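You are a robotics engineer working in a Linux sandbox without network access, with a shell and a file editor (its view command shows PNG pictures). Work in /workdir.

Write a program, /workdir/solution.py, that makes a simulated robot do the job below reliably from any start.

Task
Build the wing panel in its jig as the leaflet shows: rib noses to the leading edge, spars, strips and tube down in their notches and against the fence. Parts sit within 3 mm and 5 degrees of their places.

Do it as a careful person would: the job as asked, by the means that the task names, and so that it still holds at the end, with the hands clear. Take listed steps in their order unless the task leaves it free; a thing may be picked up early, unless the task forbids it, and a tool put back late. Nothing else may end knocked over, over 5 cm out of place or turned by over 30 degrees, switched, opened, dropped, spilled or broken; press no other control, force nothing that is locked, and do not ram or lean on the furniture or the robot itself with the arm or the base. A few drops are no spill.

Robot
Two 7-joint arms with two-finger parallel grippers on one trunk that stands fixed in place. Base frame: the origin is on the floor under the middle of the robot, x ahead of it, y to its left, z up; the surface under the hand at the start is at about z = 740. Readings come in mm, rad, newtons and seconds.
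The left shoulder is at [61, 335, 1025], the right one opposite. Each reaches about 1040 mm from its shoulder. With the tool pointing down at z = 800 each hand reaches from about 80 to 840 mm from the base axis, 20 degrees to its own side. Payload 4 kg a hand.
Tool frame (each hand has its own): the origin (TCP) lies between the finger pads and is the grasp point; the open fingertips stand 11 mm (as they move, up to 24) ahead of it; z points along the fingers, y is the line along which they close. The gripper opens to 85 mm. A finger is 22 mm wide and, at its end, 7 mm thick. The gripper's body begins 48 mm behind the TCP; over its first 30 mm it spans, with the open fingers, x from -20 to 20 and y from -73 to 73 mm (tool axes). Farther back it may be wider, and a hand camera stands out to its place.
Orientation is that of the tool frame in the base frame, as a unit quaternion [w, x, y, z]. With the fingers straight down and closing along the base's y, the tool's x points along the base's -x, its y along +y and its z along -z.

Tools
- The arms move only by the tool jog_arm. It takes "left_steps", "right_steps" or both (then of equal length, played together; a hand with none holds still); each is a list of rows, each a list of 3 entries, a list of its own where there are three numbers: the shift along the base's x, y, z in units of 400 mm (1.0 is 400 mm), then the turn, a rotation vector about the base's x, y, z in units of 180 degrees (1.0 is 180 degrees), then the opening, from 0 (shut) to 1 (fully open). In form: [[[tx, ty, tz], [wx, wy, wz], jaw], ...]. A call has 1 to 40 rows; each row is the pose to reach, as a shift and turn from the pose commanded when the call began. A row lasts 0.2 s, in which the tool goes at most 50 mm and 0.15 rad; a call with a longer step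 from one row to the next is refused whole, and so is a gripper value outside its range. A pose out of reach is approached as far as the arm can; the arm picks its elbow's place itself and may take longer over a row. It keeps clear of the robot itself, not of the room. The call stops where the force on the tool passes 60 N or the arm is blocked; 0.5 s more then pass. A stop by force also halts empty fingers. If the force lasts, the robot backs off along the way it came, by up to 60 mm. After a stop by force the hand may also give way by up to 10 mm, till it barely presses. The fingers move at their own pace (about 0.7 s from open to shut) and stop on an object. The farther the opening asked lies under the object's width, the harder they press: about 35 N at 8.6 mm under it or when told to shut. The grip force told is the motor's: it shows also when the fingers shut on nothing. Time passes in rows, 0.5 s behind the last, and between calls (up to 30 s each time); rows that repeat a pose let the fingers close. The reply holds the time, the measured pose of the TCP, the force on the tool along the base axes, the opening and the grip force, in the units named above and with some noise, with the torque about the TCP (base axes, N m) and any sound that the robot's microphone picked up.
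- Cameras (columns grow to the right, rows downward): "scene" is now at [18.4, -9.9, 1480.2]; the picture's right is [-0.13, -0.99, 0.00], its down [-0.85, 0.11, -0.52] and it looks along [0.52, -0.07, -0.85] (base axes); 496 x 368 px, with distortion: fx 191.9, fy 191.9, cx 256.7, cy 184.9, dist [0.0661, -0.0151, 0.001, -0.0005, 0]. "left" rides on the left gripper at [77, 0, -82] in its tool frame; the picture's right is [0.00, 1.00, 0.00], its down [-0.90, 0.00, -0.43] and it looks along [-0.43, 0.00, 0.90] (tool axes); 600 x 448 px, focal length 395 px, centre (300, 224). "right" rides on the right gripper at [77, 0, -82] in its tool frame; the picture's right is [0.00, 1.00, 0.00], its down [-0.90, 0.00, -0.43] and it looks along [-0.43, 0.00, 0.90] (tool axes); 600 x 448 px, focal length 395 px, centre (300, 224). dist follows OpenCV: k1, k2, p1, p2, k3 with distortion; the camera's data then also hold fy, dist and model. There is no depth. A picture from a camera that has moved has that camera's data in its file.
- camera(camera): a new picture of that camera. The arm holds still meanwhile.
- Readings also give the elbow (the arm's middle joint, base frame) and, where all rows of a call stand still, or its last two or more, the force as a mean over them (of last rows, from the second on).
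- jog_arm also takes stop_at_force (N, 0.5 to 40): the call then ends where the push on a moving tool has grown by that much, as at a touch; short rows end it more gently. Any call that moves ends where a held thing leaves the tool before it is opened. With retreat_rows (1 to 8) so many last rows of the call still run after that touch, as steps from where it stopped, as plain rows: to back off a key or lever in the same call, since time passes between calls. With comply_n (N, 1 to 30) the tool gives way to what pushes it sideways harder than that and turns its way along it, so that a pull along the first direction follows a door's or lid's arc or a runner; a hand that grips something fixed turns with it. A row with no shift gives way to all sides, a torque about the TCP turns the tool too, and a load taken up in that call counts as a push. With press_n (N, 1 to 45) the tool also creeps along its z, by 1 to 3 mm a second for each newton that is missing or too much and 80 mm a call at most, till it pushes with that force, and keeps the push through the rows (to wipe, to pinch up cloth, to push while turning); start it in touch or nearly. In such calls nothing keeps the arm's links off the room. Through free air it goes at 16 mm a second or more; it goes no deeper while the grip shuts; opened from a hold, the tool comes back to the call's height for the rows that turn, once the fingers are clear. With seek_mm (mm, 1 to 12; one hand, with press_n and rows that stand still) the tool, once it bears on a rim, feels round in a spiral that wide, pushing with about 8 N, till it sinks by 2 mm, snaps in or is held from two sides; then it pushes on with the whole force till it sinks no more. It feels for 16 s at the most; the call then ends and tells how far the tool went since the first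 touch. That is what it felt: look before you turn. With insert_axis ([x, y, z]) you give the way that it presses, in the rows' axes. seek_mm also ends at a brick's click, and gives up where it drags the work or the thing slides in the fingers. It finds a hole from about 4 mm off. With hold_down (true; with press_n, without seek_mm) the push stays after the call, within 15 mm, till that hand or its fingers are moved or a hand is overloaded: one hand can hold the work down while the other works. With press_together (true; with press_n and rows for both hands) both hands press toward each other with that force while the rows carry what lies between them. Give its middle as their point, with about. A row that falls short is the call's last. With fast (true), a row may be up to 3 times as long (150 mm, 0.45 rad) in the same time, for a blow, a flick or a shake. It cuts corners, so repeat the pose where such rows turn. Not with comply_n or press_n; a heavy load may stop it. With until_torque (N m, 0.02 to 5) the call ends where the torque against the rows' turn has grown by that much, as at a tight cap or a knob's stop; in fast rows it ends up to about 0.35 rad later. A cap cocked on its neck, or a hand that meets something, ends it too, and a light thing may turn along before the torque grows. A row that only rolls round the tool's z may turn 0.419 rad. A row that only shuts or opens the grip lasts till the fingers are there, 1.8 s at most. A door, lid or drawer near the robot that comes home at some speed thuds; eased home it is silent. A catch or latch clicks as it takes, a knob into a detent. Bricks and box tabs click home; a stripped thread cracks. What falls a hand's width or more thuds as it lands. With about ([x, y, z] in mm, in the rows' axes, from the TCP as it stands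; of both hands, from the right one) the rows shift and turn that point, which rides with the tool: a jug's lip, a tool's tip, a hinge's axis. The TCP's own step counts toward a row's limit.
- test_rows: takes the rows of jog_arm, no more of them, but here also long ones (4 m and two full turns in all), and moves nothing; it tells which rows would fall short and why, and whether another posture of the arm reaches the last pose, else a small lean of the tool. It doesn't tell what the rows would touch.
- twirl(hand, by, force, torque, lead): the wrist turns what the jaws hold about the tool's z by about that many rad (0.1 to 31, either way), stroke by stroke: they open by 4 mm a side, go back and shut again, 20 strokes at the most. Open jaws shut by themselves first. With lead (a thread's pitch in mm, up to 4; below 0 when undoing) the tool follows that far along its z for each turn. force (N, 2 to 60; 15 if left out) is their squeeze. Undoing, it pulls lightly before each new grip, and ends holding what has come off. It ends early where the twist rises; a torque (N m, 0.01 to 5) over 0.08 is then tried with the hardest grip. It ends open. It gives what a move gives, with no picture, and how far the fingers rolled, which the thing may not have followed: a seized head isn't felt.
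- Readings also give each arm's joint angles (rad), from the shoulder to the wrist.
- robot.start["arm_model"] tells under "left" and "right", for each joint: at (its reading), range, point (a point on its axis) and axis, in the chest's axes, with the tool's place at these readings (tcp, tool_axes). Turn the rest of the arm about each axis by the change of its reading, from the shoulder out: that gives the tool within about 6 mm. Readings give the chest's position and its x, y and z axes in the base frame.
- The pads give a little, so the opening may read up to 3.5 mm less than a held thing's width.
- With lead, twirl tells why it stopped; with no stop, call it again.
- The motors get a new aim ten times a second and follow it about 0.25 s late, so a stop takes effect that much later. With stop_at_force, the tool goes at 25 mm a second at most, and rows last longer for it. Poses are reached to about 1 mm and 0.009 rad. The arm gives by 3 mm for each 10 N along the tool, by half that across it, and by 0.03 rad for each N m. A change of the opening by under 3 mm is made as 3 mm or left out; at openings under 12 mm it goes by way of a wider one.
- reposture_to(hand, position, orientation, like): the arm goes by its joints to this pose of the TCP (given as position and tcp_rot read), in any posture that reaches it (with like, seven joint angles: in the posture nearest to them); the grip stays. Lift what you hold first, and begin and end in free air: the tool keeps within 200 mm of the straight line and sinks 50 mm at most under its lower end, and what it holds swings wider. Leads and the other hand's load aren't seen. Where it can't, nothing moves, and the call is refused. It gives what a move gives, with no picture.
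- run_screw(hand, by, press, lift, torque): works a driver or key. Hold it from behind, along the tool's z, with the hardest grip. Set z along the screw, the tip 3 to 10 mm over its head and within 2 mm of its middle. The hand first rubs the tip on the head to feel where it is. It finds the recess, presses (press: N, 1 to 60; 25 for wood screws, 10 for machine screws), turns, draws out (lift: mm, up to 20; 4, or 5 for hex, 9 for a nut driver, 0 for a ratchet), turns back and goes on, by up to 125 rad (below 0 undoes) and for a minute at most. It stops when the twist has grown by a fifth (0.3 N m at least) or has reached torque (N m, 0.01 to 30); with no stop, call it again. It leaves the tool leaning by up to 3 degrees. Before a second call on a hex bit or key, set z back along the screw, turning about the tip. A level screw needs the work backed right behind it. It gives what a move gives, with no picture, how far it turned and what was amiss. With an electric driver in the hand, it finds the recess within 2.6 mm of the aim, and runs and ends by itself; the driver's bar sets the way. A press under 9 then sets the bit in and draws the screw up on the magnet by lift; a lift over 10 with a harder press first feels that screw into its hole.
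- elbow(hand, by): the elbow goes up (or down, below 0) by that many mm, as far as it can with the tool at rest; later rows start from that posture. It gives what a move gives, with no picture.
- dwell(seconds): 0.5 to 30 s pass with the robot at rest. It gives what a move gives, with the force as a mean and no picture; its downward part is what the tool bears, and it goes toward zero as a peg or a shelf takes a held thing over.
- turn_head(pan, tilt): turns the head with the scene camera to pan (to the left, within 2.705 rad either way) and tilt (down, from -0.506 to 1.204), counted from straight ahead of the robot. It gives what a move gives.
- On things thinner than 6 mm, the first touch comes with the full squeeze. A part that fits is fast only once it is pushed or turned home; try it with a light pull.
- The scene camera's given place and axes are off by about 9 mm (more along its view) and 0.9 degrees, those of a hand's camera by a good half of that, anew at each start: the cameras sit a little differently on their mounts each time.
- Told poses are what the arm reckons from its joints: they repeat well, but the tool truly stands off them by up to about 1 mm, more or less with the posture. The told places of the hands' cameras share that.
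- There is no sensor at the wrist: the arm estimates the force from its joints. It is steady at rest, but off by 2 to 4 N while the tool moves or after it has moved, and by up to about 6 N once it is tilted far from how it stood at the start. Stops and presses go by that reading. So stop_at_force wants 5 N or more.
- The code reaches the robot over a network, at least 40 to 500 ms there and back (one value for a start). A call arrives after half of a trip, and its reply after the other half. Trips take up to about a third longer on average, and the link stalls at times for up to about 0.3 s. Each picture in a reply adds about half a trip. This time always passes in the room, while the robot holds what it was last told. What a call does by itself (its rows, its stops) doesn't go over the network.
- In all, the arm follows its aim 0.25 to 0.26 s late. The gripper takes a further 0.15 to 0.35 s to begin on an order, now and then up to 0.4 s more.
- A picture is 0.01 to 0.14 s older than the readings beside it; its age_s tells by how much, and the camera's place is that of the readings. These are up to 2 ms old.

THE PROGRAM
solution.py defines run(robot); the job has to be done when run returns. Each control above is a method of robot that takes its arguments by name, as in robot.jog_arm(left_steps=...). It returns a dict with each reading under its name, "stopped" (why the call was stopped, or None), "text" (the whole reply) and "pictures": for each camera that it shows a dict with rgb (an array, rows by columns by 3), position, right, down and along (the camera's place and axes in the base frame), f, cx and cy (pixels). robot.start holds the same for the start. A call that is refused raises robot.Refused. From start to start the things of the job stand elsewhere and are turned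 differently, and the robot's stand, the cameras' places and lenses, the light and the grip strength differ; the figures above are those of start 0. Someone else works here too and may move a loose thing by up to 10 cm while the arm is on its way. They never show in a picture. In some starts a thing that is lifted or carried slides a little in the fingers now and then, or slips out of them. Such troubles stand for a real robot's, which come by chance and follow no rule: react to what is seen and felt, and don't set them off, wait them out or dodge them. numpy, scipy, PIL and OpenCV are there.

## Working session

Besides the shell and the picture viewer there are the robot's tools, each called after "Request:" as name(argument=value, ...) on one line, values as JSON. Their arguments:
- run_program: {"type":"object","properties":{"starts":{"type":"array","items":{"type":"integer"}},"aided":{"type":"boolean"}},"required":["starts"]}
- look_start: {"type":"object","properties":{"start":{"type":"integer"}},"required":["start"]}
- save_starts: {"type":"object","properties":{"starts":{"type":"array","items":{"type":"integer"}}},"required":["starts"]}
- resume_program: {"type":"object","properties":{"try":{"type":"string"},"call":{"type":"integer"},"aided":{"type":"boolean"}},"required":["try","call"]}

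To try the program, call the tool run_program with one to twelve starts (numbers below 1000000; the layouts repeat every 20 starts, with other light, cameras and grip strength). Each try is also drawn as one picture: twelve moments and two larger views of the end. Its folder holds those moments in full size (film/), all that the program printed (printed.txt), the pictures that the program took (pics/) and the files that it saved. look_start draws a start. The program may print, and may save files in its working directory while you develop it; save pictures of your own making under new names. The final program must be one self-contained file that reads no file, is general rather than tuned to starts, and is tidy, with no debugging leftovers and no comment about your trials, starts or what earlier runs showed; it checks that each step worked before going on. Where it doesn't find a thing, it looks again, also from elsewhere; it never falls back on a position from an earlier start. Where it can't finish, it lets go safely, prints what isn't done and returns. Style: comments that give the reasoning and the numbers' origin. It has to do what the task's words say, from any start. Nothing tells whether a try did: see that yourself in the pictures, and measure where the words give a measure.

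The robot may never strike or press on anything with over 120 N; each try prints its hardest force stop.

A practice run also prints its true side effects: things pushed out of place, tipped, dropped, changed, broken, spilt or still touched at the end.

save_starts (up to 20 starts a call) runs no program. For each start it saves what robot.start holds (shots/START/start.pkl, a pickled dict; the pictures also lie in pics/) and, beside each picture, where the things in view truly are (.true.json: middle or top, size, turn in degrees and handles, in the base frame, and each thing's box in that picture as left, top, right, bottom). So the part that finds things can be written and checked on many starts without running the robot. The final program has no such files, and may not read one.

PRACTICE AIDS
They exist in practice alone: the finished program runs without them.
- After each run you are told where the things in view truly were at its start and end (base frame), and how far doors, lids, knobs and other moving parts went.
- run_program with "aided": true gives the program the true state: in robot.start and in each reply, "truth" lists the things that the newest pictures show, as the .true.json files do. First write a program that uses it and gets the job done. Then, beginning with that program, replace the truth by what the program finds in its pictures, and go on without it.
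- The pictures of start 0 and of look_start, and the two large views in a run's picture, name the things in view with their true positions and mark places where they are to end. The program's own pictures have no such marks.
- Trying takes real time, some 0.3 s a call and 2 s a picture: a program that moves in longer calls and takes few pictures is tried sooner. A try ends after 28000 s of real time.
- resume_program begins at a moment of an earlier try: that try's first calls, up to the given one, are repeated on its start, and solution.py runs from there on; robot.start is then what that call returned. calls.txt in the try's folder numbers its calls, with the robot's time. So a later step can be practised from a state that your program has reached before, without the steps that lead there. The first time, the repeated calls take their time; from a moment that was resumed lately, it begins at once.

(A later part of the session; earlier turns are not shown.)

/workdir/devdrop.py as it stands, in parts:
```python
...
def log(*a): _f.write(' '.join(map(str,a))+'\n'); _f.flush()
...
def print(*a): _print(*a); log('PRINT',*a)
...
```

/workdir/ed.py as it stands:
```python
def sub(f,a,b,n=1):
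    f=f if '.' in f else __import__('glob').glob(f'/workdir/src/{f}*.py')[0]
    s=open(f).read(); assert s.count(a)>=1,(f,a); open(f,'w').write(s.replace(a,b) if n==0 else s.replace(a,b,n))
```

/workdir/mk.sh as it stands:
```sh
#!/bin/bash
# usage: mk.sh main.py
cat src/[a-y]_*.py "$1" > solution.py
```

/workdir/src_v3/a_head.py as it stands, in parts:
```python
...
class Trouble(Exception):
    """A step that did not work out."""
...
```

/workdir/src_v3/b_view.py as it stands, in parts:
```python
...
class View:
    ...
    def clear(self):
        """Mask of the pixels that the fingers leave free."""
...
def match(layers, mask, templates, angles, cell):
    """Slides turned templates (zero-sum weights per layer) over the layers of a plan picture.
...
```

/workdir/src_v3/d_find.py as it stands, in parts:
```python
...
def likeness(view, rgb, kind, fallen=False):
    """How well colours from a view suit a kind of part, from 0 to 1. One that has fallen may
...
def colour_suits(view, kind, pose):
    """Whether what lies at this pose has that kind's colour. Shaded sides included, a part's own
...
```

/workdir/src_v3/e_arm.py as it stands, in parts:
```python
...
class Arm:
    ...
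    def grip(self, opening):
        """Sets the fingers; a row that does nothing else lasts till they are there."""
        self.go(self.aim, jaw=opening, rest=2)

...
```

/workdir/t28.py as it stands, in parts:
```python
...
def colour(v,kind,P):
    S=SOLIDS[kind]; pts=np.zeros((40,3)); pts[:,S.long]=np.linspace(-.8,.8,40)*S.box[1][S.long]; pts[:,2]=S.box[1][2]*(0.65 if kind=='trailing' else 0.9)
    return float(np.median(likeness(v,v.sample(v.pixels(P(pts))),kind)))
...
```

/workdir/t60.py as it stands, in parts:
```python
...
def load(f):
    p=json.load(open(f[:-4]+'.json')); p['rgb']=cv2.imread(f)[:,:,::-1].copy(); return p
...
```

```bash
cd /workdir; python - <<'E'
import glob,re,collections,numpy as np,pickle
D=collections.defaultdict(list)
for f in glob.glob('/workdir/runs/02[2-6]*/log.txt'):
    part=None
    for l in open(f):
        m=re.match(r'\d+s call \d+ (.*)',l)
        if m: part=m.group(1)
        m=re.match(r'   examine \d+ (\S+) \[.*?\] \[.*?\] ?(T\[(.*?)\] y(\S+) t(\d+))?',l)
        if m:
            T=np.fromstring(m.group(3),sep=' ') if m.group(3) else np.zeros(3); ok=abs(T[0])<5 and abs(T[2])<5 and abs(T[1])<(5 if part.startswith('rib') else 25)
            k=re.sub(r'lower |top |front |rear ','',part); k=('ply' if k in('rib 1','rib 2','rib 3') else 'balsa') if k.startswith('rib') else k
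            D[k,bool(ok)].append(float(m.group(1)))
for k in sorted(D): v=np.sort(D[k]); print(k,len(v),v[:7] if k[1] else v[-7:],np.median(v))
R=pickle.load(open('kinds.pkl','rb'))
print([(round(a,2),round(b,2),round(c,2),n[2:],k) for a,b,c,n,k in sorted(R['examine','ply',False],reverse=True)[:10]])
print([(round(a,2),round(b,2),round(c,2),n[2:],k) for a,b,c,n,k in R['examine','ply',False] if n=='026_start91'])
E
```

```text
('balsa', False) 129 [0.64 0.64 0.65 0.65 0.67 0.68 0.69] 0.47
('balsa', True) 122 [1.05 1.09 1.09 1.1  1.11 1.11 1.12] 1.255
('joiner tube', False) 3 [-0. -0. -0.] 0.0
('joiner tube', True) 42 [1.04 1.1  1.12 1.13 1.15 1.16 1.18] 1.455
('leading edge', False) 3 [0.51 0.54 0.58] 0.54
('leading edge', True) 19 [1.09 1.12 1.15 1.21 1.24 1.24 1.25] 1.28
('ply', False) 45 [0.75 0.75 0.75 0.78 0.79 0.8  0.82] 0.48
('ply', True) 132 [0.45 0.49 0.54 0.59 0.6  0.6  1.22] 1.49
('spar', True) 69 [0.99 1.18 1.24 1.27 1.28 1.29 1.33] 1.52
('strip', True) 30 [1.08 1.13 1.14 1.16 1.17 1.21 1.22] 1.2850000000000001
('trailing edge', True) 18 [1.07 1.09 1.19 1.28 1.32 1.33 1.33] 1.34
('wing tip', True) 17 [1.17 1.18 1.19 1.2  1.22 1.24 1.3 ] 1.32
[(np.float64(1.05), np.float32(0.17), np.float32(0.45), '4_start76', 132), (np.float64(1.05), np.float32(0.14), np.float32(0.45), '4_start76', 97), (np.float64(0.94), np.float32(0.14), np.float32(0.39), '3_start63', 112), (np.float64(0.94), np.float32(0.15), np.float32(0.46), '4_start76', 136), (np.float64(0.93), np.float32(0.14), np.float32(0.42), '3_start63', 138), (np.float64(0.91), np.float32(0.13), np.float32(0.43), '3_start63', 107), (np.float64(0.89), np.float32(0.17), np.float32(0.35), '3_start63', 53), (np.float64(0.84), np.float32(0.15), np.float32(0.41), '3_start63', 109), (np.float64(0.84), np.float32(0.13), np.float32(0.42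), '3_start63', 141), (np.float64(0.82), np.float32(0.41), np.float32(0.03), '4_start61', 92)]
[(np.float64(0.75), np.float32(0.23), np.float32(0.56), '6_start91', 69), (np.float64(0.78), np.float32(0.26), np.float32(0.51), '6_start91', 71)]
```

```bash
cd /workdir; cat > e3.py <<'E'
from ed import sub
sub('d_f','''def colour_suits(view, kind, pose):
    """Whether what lies at this pose has that kind's colour. Shaded sides included, a part's own
    colour scores over 0.3 and any other under 0.15."""
''','''def colour_share(view, kind, pose):
    """How much of what lies at this pose has that kind's colour. Shaded sides included, a part's
    own colour scores over 0.3 and any other under 0.15."""
''')
sub('d_f','''    return len(colours) > 0 and likeness(view, colours, kind).mean() > 0.2
''','''    return likeness(view, colours, kind).mean() if len(colours) else 0.0


def wrong_wood(view, kind, pose):
    """Whether the rib at this pose is of the other sort; in shape they differ by one notch only."""
    other = {"ply": "balsa", "balsa": "ply"}.get(kind, kind)
    return colour_share(view, other, pose) > colour_share(view, kind, pose)
''')
sub('g_','''        return pose, score * colour_suits(view, part.kind, pose)
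''','''        suits = colour_share(view, part.kind, pose) > 0.2 and not wrong_wood(view, part.kind, pose)
        return pose, score * suits
''')
sub('g_','''A true part shows at 0.9 or more and other
        things at under 0.7; poor light lowers both."""''','''A true part shows at 1 or more and other
        things at 0.8 at the most; poor light lowers both."""''')
sub('g_','yield score + 0.15 + 0.04 * n, pose','yield score + 0.08, pose')
sub('g_','''        pose = local @ pose if clear[0] > 0.35 else load.pose
''','''        if wrong_wood(side, part.kind, pose):
            self.failed.append(load.origin)
            raise Trouble("the rib that it holds is of the other wood")
        pose = local @ pose if clear[0] > 0.35 else load.pose
''')
sub('g_','''shut fingers come down 4 mm ahead of its nose, which overhangs the comb by 23 mm."""''','''shut fingers come down 4 mm ahead of its nose, which overhangs the comb by 23 mm. They keep
        18 mm from its straight edge, the side on which a neighbour crowds the tail."""''')
sub('g_','(90, 0, 11) - grip.point','(90, 0, 18) - grip.point')
E
cat ed.py; python e3.py; grep -n colour_suits src/*.py; cat src/b_view.py | sed -n 70,290p
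```

```text
def sub(f,a,b,n=1):
    f=f if '.' in f else __import__('glob').glob(f'/workdir/src/{f}*.py')[0]
    s=open(f).read(); assert s.count(a)>=1,(f,a); open(f,'w').write(s.replace(a,b) if n==0 else s.replace(a,b,n))
    def pixels(self, points, camera=None):
        camera = camera or self.camera
        q = (points - camera.p) @ camera.R
        xy = q[..., :2] / np.maximum(q[..., 2:], 1.0)
        if self.dist is not None:
            r2 = np.minimum((xy ** 2).sum(-1, keepdims=True), 3.0)
            xy = xy * (1 + self.dist[0] * r2 + self.dist[1] * r2 ** 2)
        return self.f * xy + self.centre

    def rays(self, uv):
        """The directions in which a hand camera sees these pixels."""
        return np.insert((uv - self.centre) / self.f, 2, 1.0, axis=-1) @ self.camera.R.T

    def sees(self, points, margin=1.0, border=4):
        """Which points lie in the picture and not behind the fingers."""
        uv = self.pixels(points)
        size = np.array(self.rgb.shape[1::-1])
        seen = ((uv > border) & (uv < size - 1 - border)).all(-1)
        if self.tool is not None:
            to_tool = self.tool.inv
            seen &= ~hidden(to_tool(self.camera.p), to_tool(points), finger_boxes(self.opening),
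                            margin)
        return seen

    def sample(self, uv, image=None):
        image = self.rgb if image is None else image
        at = [uv[..., 1], uv[..., 0]]
        if image.ndim == 2:
            return map_coordinates(image, at, order=1, mode="nearest")
        return np.stack([map_coordinates(image[..., k], at, order=1, mode="nearest")
                         for k in range(image.shape[2])], -1)

    def plan(self, frame, half, cell):
        """The picture laid onto the frame's xy plane (rows along y, columns along x), and a mask
        of what it covers."""
        xs, ys = (np.arange(-int(h / cell), int(h / cell) + 1) * cell for h in half)
        points = frame(np.stack([*np.meshgrid(xs, ys), np.zeros((len(ys), len(xs)))], -1))
        uv = self.pixels(points).astype(np.float32)
        blur = 0.4 * cell * self.f / np.linalg.norm(frame.p - self.camera.p)
        source = cv2.GaussianBlur(self.rgb, (0, 0), blur) if blur > 0.6 else self.rgb
        image = cv2.remap(source, uv[..., 0], uv[..., 1], cv2.INTER_LINEAR,
                          borderMode=cv2.BORDER_REPLICATE)
        return image, cv2.remap(self.clear(), uv[..., 0], uv[..., 1], cv2.INTER_NEAREST) > 0

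    def clear(self):
        """Mask of the pixels that the fingers leave free."""
        mask = np.ones(self.rgb.shape[:2], np.uint8)
        for low, high in finger_boxes(self.opening) if self.tool is not None else ():
            ends = np.array([np.subtract(low, 3), np.add(high, 3)])
            corners = np.array([(x, y, z) for x in ends[:, 0] for y in ends[:, 1]
                                for z in ends[:, 2]])
            outline = cv2.convexHull(self.pixels(self.tool(corners)).astype(np.int32))
            cv2.fillConvexPoly(mask, outline, 0)
        return mask

    def profiles(self, points, tangents, reach, image=None, breadth=2):
        """Brightness across lines, in quarter pixels out to reach, averaged along each line."""
        uv = self.pixels(points)
        along = self.pixels(points + 0.1 * tangents) - uv
        along /= np.linalg.norm(along, axis=1, keepdims=True) + 1e-12
        across = np.c_[-along[:, 1], along[:, 0]]
        steps = np.arange(-round(4 * reach), round(4 * reach) + 1) / 4
        line = uv[:, None] + across[:, None] * steps[None, :, None]
        values = np.mean([self.sample(line + k * along[:, None], image)
                          for k in range(-breadth, breadth + 1)], 0)
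        return uv, across, values


def peaks(response):
    """Place (pixels from the middle) and height of each row's peak; none at the row's ends."""
    rows, last = np.arange(len(response)), response.shape[1] - 1
    top = response.argmax(1)
    i = np.clip(top, 1, last - 1)
    before, at, after = (response[rows, i + k] for k in (-1, 0, 1))
    shift = np.clip(0.5 * (before - after) / np.minimum(before - 2 * at + after, -1e-9), -1, 1)
    return (i + shift - last / 2) / 4, at * (top == i)


def match(layers, mask, templates, angles, cell):
    """Slides turned templates (zero-sum weights per layer) over the layers of a plan picture.
    Returns the best score at each cell and the angle that gives it."""
    best = np.full(mask.shape, -np.inf, np.float32)
    best_angle = np.zeros(mask.shape, np.float32)
    size = np.array(templates[0].shape[::-1])
    for angle in angles:
        warp = cv2.getRotationMatrix2D(((size - 1) / 2).tolist(), -float(angle), 1)
        turned = (np.abs(warp[:, :2]) @ size).astype(int) | 1
        warp[:, 2] += (turned - size) / 2
        score = sum(cv2.filter2D(layer * mask, -1, cv2.warpAffine(template, warp, turned.tolist()),
                                 borderType=cv2.BORDER_CONSTANT)
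                    for layer, template in zip(layers, templates))
        best_angle[score > best] = angle
        best = np.maximum(best, score)
    return best, best_angle


# ---------------------------------------------------------------------------------------------
# The jig.
# ---------------------------------------------------------------------------------------------
def spot_jig(view, near, half):
    """Rough pose of the jig, as blue combs and a blue fence on white paper, and its score. Its
    origin is sought within half of the point near, and level with it."""
    cell = 4.0
    frame = Pose(near).shifted((0, 0, 10))
    image, mask = view.plan(frame, half, cell)
    # The paper is the brightest thing about, and tells the colour of the light.
    grey = image.min(2)
    image /= image[mask & (grey >= np.percentile(grey[mask], 98))].mean(0)
    blueness = (image[..., 2] - image[..., 0]) / (image[..., 2] + image[..., 0] + 0.05)
    blue = np.clip(blueness / 0.25, 0, 1)
    white = np.clip(2.5 * image.min(2) - 1.2, 0, 1)
    x, y = np.meshgrid(np.arange(-35, 36) * cell, np.arange(-55, 56) * cell)
    paper = (np.abs(x + 6) < 108) & (np.abs(y + 12) < 188)
    bars = np.zeros(x.shape, bool)
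    for low, high in JIG_BOXES:
        bars |= (x > low[0] - 1) & (x < high[0] + 1) & (y > low[1] - 1) & (y < high[1] + 1)

    def contrast(inside, outside):
        return (inside / inside.sum() - outside / outside.sum()).astype(np.float32)

    templates = [contrast(bars, ~bars), 0.5 * contrast(paper & ~bars, ~paper)]
    score, angle = match([blue, white], mask, templates, np.arange(-45, 46, 1.5), cell)
    row, col = np.unravel_index(score.argmax(), score.shape)
    p = frame(((col - mask.shape[1] // 2) * cell, (row - mask.shape[0] // 2) * cell, -10))
    return level(*p, angle[row, col]), float(score.max())


def plan_lines():
    """Points on the printed lines, their directions, and the lines' widths."""
    rows = [(x, y, 0, 1, 0, 0, 3.0 if k < 3 else 1.0)
            for k, y in enumerate(PLAN_RIBS) for x in np.arange(-72.0, 73, 3)
            if min(abs(x - 23), abs(x - 31)) > 2]
    rows += [(x, y, 0, 0, 1, 0, 0.6) for x in PLAN_SPANS for y in np.arange(-156.0, 157, 4)
             if abs((y + 20) % 40 - 20) > 3]
    rows = np.array(rows)
    return rows[:, :3], rows[:, 3:6], rows[:, 6]


def fit_jig(view, jig, covers=(), reaches=(4, 2), doubt=(2.0, 0.3)):
    """Fits the printed lines, starting from the pose jig. covers are (pose, box) of things that
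    hide some of them; doubt is how far the start may be off (mm, degrees), counted at the camera.
    Returns the pose and the share of the lines in view that were found."""
    points, tangents, widths = plan_lines()
    seen = view.sees(jig(points), 2.5) & ~hidden(jig.inv(view.camera.p), points, JIG_BOXES, 1.5)
    for pose, box in covers:
        seen &= ~hidden(pose.inv(view.camera.p), pose.inv(jig(points)), [box], 1.2)
    points, tangents, widths = points[seen], tangents[seen], widths[seen]
    if len(points) < 20:
        return jig, 0.0
    # A line is a dark ridge; its filter is as wide as the line looks.
    sigmas = np.maximum(1.2, np.round(widths * view.f / np.linalg.norm(
        jig(points) - view.camera.p, axis=1)) / 2)
    start = camera = jig.inv @ view.camera
    weights = 0.25 / np.repeat(doubt, 3)
    pad = 14
    for reach in reaches:
        jig = view.camera @ camera.inv
        uv, across, values = view.profiles(jig(points), tangents @ jig.R.T, reach + pad,
                                           np.log(view.rgb[..., 1] + 10))
        ridge = np.zeros_like(values)
        for sigma in np.unique(sigmas):
            rows = sigmas == sigma
            ridge[rows] = gaussian_filter1d(values[rows], 4 * sigma, axis=1, order=2,
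                                            truncate=6) * (4 * sigma) ** 2
        offset, strength = peaks(ridge[:, 4 * pad:-4 * pad])
        good = strength > 0.02
        if good.sum() < 15:
            return jig, 0.0
        found = uv + across * offset[:, None]

        def misfit(d, camera=camera, good=good, found=found, across=across):
            moved = camera.nudged(d)
            lines = ((view.pixels(points[good], moved) - found[good]) * across[good]).sum(1)
            return np.r_[lines, weights * start.gap(moved)]

        fit = least_squares(misfit, np.zeros(6), loss="cauchy", f_scale=max(0.25, reach / 8))
        camera = camera.nudged(fit.x)
    agree = np.zeros(len(points), bool)
    agree[good] = np.abs(fit.fun[:-6]) < 0.5
    # Lines of one direction alone would leave the jig free to slide along them.
    ribs = tangents[:, 0] > 0
    if min(agree[ribs].sum(), agree[~ribs].sum()) < 5:
        return view.camera @ camera.inv, 0.0
    return view.camera @ camera.inv, float(agree.mean())


def calibrate(views):
    """Finds how the camera really sits on its mount from pictures of the jig taken with the hand
    turned and leant different ways: the right mount makes them all agree on one level jig.
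    The views are in the frame of the jig as roughly known. Returns the mount's nudge, the jig
    in that frame and the misfit."""
    starts = [spot_jig(view, (0, 0, 0), (200, 280))[0] for view in views]
    # The bays look alike, so a view along the jig may be off by one.
    middle = np.median([start.p[1] for start in starts])
    starts = [start.shifted((0, BAY * round((middle - start.p[1]) / BAY), 0)) for start in starts]
    mount = np.zeros(6)
    for reaches, doubt in (((12, 8, 4, 2), (8, 1)), ((6, 3, 2), (3, 0.5))):
        seen = []
        for view, start in zip(views, starts):
            view.camera = view.told.nudged(mount)
            found, share = fit_jig(view, start, reaches=reaches, doubt=doubt)
            if share > 0.6:
                seen.append((view.told, found.inv @ view.camera, found))
        if len(seen) < 3:
            raise Trouble("the jig's lines were not found in enough pictures")

        def misfit(x, seen=seen):
            gaps = [(level(*x[6:]) @ on_jig).gap(told.nudged(x[:6])) for told, on_jig, _ in seen]
            # The arm repeats to about 0.3 mm and 0.05 degrees between postures.
            return np.r_[(np.array(gaps) / np.repeat((0.3, 0.05), 3)).ravel(),
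                         x[:6] / np.repeat((6.0, 0.7), 3)]

        fit = least_squares(misfit, np.r_[mount, seen[0][2].p, seen[0][2].yaw], loss="soft_l1",
                            f_scale=2.0)
        mount, jig = fit.x[:6], level(*fit.x[6:])
        starts = [jig] * len(views)
    return mount, jig, float(np.sqrt(np.mean(fit.fun ** 2)))
```

```bash
cd /workdir; cat src/d_stray.py; sed -n 24,46p src/b_view.py
```

```text
# ---------------------------------------------------------------------------------------------
# Finding a part that has fallen and may lie anyhow, from several views.
# ---------------------------------------------------------------------------------------------
def changes(view, before):
    """How surely each pixel differs from an earlier picture from nearly the same place."""
    rays = view.rays(np.moveaxis(np.indices(view.rgb.shape[:2])[::-1], 0, -1))
    uv = before.pixels(view.camera.p - rays * view.camera.p[2] / np.minimum(rays[..., 2:], -0.01))
    now, then = (cv2.GaussianBlur(each.tone, (0, 0), 0.7) for each in (view, before))
    then = cv2.remap(then, uv.astype(np.float32), None, cv2.INTER_LINEAR,
                     borderMode=cv2.BORDER_REPLICATE)
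    then *= np.median(now / then, (0, 1))
    # What a shift by a pixel explains is no change.
    excess = np.maximum(now - cv2.dilate(then, None), cv2.erode(then, None) - now).clip(0)
    return np.clip(np.linalg.norm(excess, axis=2) / 0.03 - 0.3, 0, 1)


class Clues:
    """Where a view shows the outline of something that has a kind's colour, is none of the known
    things (pose, solid) and, if there is a picture from before, is new: a map for each of 16
    directions that the outline may face."""

    def __init__(self, view, kind, known, before=None):
        self.view = view
        down, right = np.gradient(cv2.GaussianBlur(view.tone, (0, 0), 0.8), axis=(0, 1))
        like = 0.2 + 0.8 * likeness(view, view.rgb, kind, fallen=True)
        if before is not None:
            like *= 0.1 + 0.9 * changes(view, before)
        maps = []
        for angle in np.arange(16) * np.pi / 8:
            c, s = np.cos(angle), np.sin(angle)
            edge = (np.linalg.norm(c * right + s * down, axis=2)
                    - 2 * np.linalg.norm(c * down - s * right, axis=2))
            within, without = (cv2.warpAffine(like, np.array([[1, 0, k * c], [0, 1, k * s]]),
                                              like.shape[::-1]) for k in (1.7, -2))
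            clue = np.clip(edge / 0.025, 0, 1) * within * (1 - 0.3 * without)
            maps.append(cv2.GaussianBlur(clue, (0, 0), 0.8))
        # What cannot be seen speaks neither for nor against a part.
        seen = np.pad(view.clear()[3:-3, 3:-3], 3)
        self.maps = np.where(seen, maps, 0.15).astype(np.float32)
        explained = np.zeros(self.maps.shape, bool)
        for pose, solid in known:
            points, tangents = solid.edges(view, pose)
            seen = view.camera.inv @ pose
            for way in (1, -1):
                explained[self.cells(seen(points),
                                     way * np.cross(seen(points), tangents @ seen.R.T))] = True
        explained = maximum_filter(explained, (3, 5, 5), mode="wrap")
        self.maps[explained] = np.minimum(self.maps[explained], 0.15)

    def cells(self, points, normals):
        """The maps' cells for outlines at points that face along normals (in the camera's axes)."""
        uv = self.view.f * points[..., :2] / points[..., 2:] + self.view.centre
        u, v = (np.clip(np.rint(uv[..., k]), 0, self.maps.shape[2 - k] - 1).astype(int)
                for k in (0, 1))
        facing = np.rint(np.arctan2(normals[..., 1], normals[..., 0]) * 8 / np.pi).astype(int)
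        return facing % 16, v, u

    def at(self, points, normals):
        return self.maps[self.cells(points, normals)]

    def along(self, a, b):
        """The mean clue on the lines from the points a to the points b, on their better side."""
        a, b = (self.view.camera.inv(end)[:, None] for end in (a, b))
        points, normals = a + (b - a) * np.linspace(0.05, 0.95, 8)[:, None], np.cross(a, b)
        return np.maximum(self.at(points, normals).mean(1), self.at(points, -normals).mean(1))

    def rate(self, solid, R, p):
        """The mean clue on the solid's outline, for many poses (axes R, origins p) at once."""
        some = slice(None, None, len(solid.points) // 90 | 1)
        points, tangents, faces = solid.points[some], solid.tangents[some], solid.faces[some]
        eyes = ((self.view.camera.p - p)[:, None] @ R)[:, 0]
        # The outline runs where one face turns toward the eye and the other away.
        front, back = (eyes @ faces[:, k].T > (points * faces[:, k]).sum(1) for k in (0, 1))
        pose, edge = np.nonzero(front != back)
        sight = points[edge] - eyes[pose]
        normals = np.cross(sight, tangents[edge])
        normals *= np.sign((normals * faces.sum(1)[edge]).sum(1, keepdims=True))
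        seen = np.stack([sight, normals], 1) @ (R.transpose(0, 2, 1) @ self.view.camera.R)[pose]
        return np.bincount(pose, self.at(seen[:, 0], seen[:, 1])) / np.bincount(pose)


def straight_edges(clues, known, count=80):
    """Straight edges of the right colour in space, as pairs of ends: each one that a view shows
    is set at the heights at which the other views show it too. Those that run along the known
    points are left out."""
    heights = np.arange(-BOARD, 65, 1.5)
    heights = np.stack(np.meshgrid(heights, heights), -1).reshape(-1, 2, 1)
    found = []
    for clue in clues:
        view = clue.view
        # Wood stands out from the mat in red, and from the plan in blue.
        for channel in (0, 2):
            segments = cv2.createLineSegmentDetector().detect(
                np.ascontiguousarray(view.rgb[..., channel], np.uint8))[0]
            for uv in () if segments is None else segments.reshape(-1, 2, 2):
                length = np.linalg.norm(uv[1] - uv[0])
                rays = view.rays(uv)
                if length < 12 or clue.along(*(view.camera.p + rays[:, None]))[0] < 0.3:
                    continue
                a, b = np.moveaxis(view.camera.p + rays * (heights - view.camera.p[2]) / rays[:, 2:],
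                                   1, 0)
                lying = np.abs(b - a)[:, 2] < 0.6 * np.linalg.norm(b - a, axis=1)
                a, b = a[lying], b[lying]
                score = np.mean([other.along(a, b) for other in clues], 0)
                best = score.argmax()
                found.append((score[best] + 0.1 * np.log(length), a[best], b[best]))
    edges, known = [], cKDTree(known)
    for _, a, b in sorted(found, key=lambda edge: -edge[0]):
        if len(edges) < count and known.query(np.linspace(a, b, 5))[0].max() > 3 and all(
                np.linalg.norm(np.cross([a - c, b - c], d - c), axis=1).max()
                > 1.5 * np.linalg.norm(d - c) for c, d in edges):
            edges.append((a, b))
    return edges


def rate(clues, solid, R, p):
    """The mean clue over all views. No part lies in the table, and one that falls so short a way
    seldom turns over."""
    sunk = (R[:, 2] @ solid.corners.T).min(1) + p[:, 2] < -BOARD - 4
    return (np.mean([clue.rate(solid, R, p) for clue in clues], 0) - sunk
            - 0.1 * np.maximum(-R[:, 2, 2], 0))


def scatter(clues, solid, pose, shifts, turns, keep):
    """The best of the poses shifted and turned from this one in the axes of the solid's spine, as
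    (score, pose)."""
    spine = pose @ solid.spine
    R = spine.R @ turns.as_matrix() @ solid.spine.R.T
    p = spine(shifts) - R @ solid.spine.p
    score = rate(clues, solid, R, p)
    return [(float(score[k]), Pose(p[k], R[k])) for k in np.argsort(-score)[:keep]]


def climb(clues, solid, pose, random):
    """The nearest peak of the score, by random steps that get smaller."""
    tilt = np.degrees(2 / solid.box[1][solid.long])
    for size in np.geomspace(1, 0.15, 14):
        steps = random.normal(size=(70, 6)) * (random.random((70, 6)) < 0.4)
        steps *= size * np.array([10, 2, 2, 12, tilt, tilt])
        steps[0] = 0
        turns = Rotation.from_rotvec(steps[:, 3:], degrees=True)
        score, pose = scatter(clues, solid, pose, steps[:, :3], turns, 1)[0]
    return score, pose


def spins(random, count):
    """Turns about x by any angle, half of them also end for end."""
    angles = np.c_[random.choice((0, 180), count), random.uniform(0, 360, count)]
    return Rotation.from_euler("zx", angles, degrees=True)


def distinct(found, solid, known):
    """The finds best first, without those that lie at a better one or among the known points."""
    kept, known = [], cKDTree(known)
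    for score, pose in sorted(found, key=lambda find: -find[0]):
        if (not any(solid.meets(pose, better) for _, better in kept)
                and (known.query(pose(solid.points))[0] < 3.5).mean() < 0.4):
            kept.append((score, pose))
    return kept


def find_strays(clues, solid, known):
    """Solids in any pose, as (score, pose), best first."""
    random = np.random.default_rng(0)
    # Lay a point of one of the solid's long edges on each edge found, at any roll about it.
    frames = np.stack([solid.tangents, solid.faces[:, 0],
                       np.cross(solid.tangents, solid.faces[:, 0])], 1)
    lengthwise = np.flatnonzero(np.abs(solid.tangents[:, solid.long]) > 0.95)
    seeds = []
    for a, b in straight_edges(clues, known):
        rows = random.choice(lengthwise, 1500)
        R = Rotation.align_vectors([b - a], [(1, 0, 0)])[0] * spins(random, 1500)
        R = R.as_matrix() @ frames[rows]
        p = (a + b) / 2 - (R @ solid.points[rows, :, None])[..., 0]
        score = rate(clues, solid, R, p)
        seeds += [(score[k], Pose(p[k], R[k])) for k in np.argsort(score)[-2:]]
    seeds.sort(key=lambda seed: -seed[0])
    return distinct([climb(clues, solid, pose, random) for _, pose in seeds[:60]], solid, known)


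def refine_stray(clues, solid, pose):
    """The best pose about this one, rolled and turned end for end as it may be."""
    random = np.random.default_rng(0)
    shifts = random.normal(size=(12000, 3)) * (10, 2.5, 2.5)
    seeds = scatter(clues, solid, pose, shifts, spins(random, 12000), 20) + [(0, pose)]
    return max((climb(clues, solid, seed, random) for _, seed in seeds), key=lambda find: find[0])
def fingertip(opening):
    """How far the fingertips stand ahead of the TCP: the linkage swings them forward as they
    shut."""
    return float(np.interp(opening, (0, 17, 30, 51, 70, 85), (21.0, 21.0, 20.3, 17.4, 12.8, 7.8)))


def finger_boxes(opening):
    """Pads, the links behind them and the knuckles, in the tool frame."""
    tip, inner = fingertip(opening), opening / 2
    boxes = []
    for half, thick, back in ((11, 6.5, 0), (9, 13, 8), (19, 45, 37)):
        boxes.append(((-half, inner, -70), (half, inner + thick, tip - back)))
        boxes.append(((-half, -inner - thick, -70), (half, -inner, tip - back)))
    return boxes


def hand_boxes(opening):
    """The fingers, the gripper's body up to the wrist, and the camera."""
    return finger_boxes(opening) + [((-45, -50, -WRIST), (45, 50, -70)),
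                                    ((20, -45, -125), (100, 45, -72))]


def hand_points(opening):
```

```bash
cd /workdir && ls && wc -l src/*.py && ./mk.sh dev.py && python -c "import solution; print('ok')"
```

```text
V.pkl
V2.pkl
ba0.py
d4.npy
d4b.npy
dev.py
devdrop.py
drop.py
drop2.py
drop3.py
dv.py
e1.py
e2.py
e3.py
ed.py
ev.py
hl.py
hs
jigs.pkl
kinds.pkl
lg.sh
lg2.py
lib0.py
log.txt
m1.py
m2.py
m3.py
m4.py
m5.py
main_aid.py
main_collect.py
main_t.py
mk.sh
mkd.sh
mkd2.sh
o1.py
p.py
pics
runs
seated.pkl
shots
solution.py
src
src_old
src_v1
src_v2
src_v3
start0
t1.py
t10.py
t11.py
t12.py
t13.py
t14.py
t15.py
t16.py
t17.py
t18.py
t19.py
t2.py
t20.py
t21.py
t22.py
t23.py
t24.py
t25.py
t26.py
t27.py
t28.py
t29.py
t3.py
t30.py
t31.py
t32.py
t33.py
t34.py
t35.py
t36.py
t37.py
t38.py
t39.py
t4.py
t40.py
t41.py
t42.py
t43.py
t44.py
t45.py
t46.py
t5.py
t50.py
t51.py
t52.py
t53.py
t54.py
t55.py
t56.py
t57.py
t58.py
t59.py
t6.py
t60.py
t61.py
t62.py
t63.py
t64.py
t65.py
t66.py
t67.py
t68.py
t7.py
t8.py
t9.py
tl.py
v
   104 src/a_head.py
   287 src/b_view.py
   212 src/c_solid.py
   104 src/d_find.py
   188 src/d_stray.py
   256 src/e_arm.py
   124 src/f_parts.py
   650 src/g_build.py
  1925 total
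ok
```

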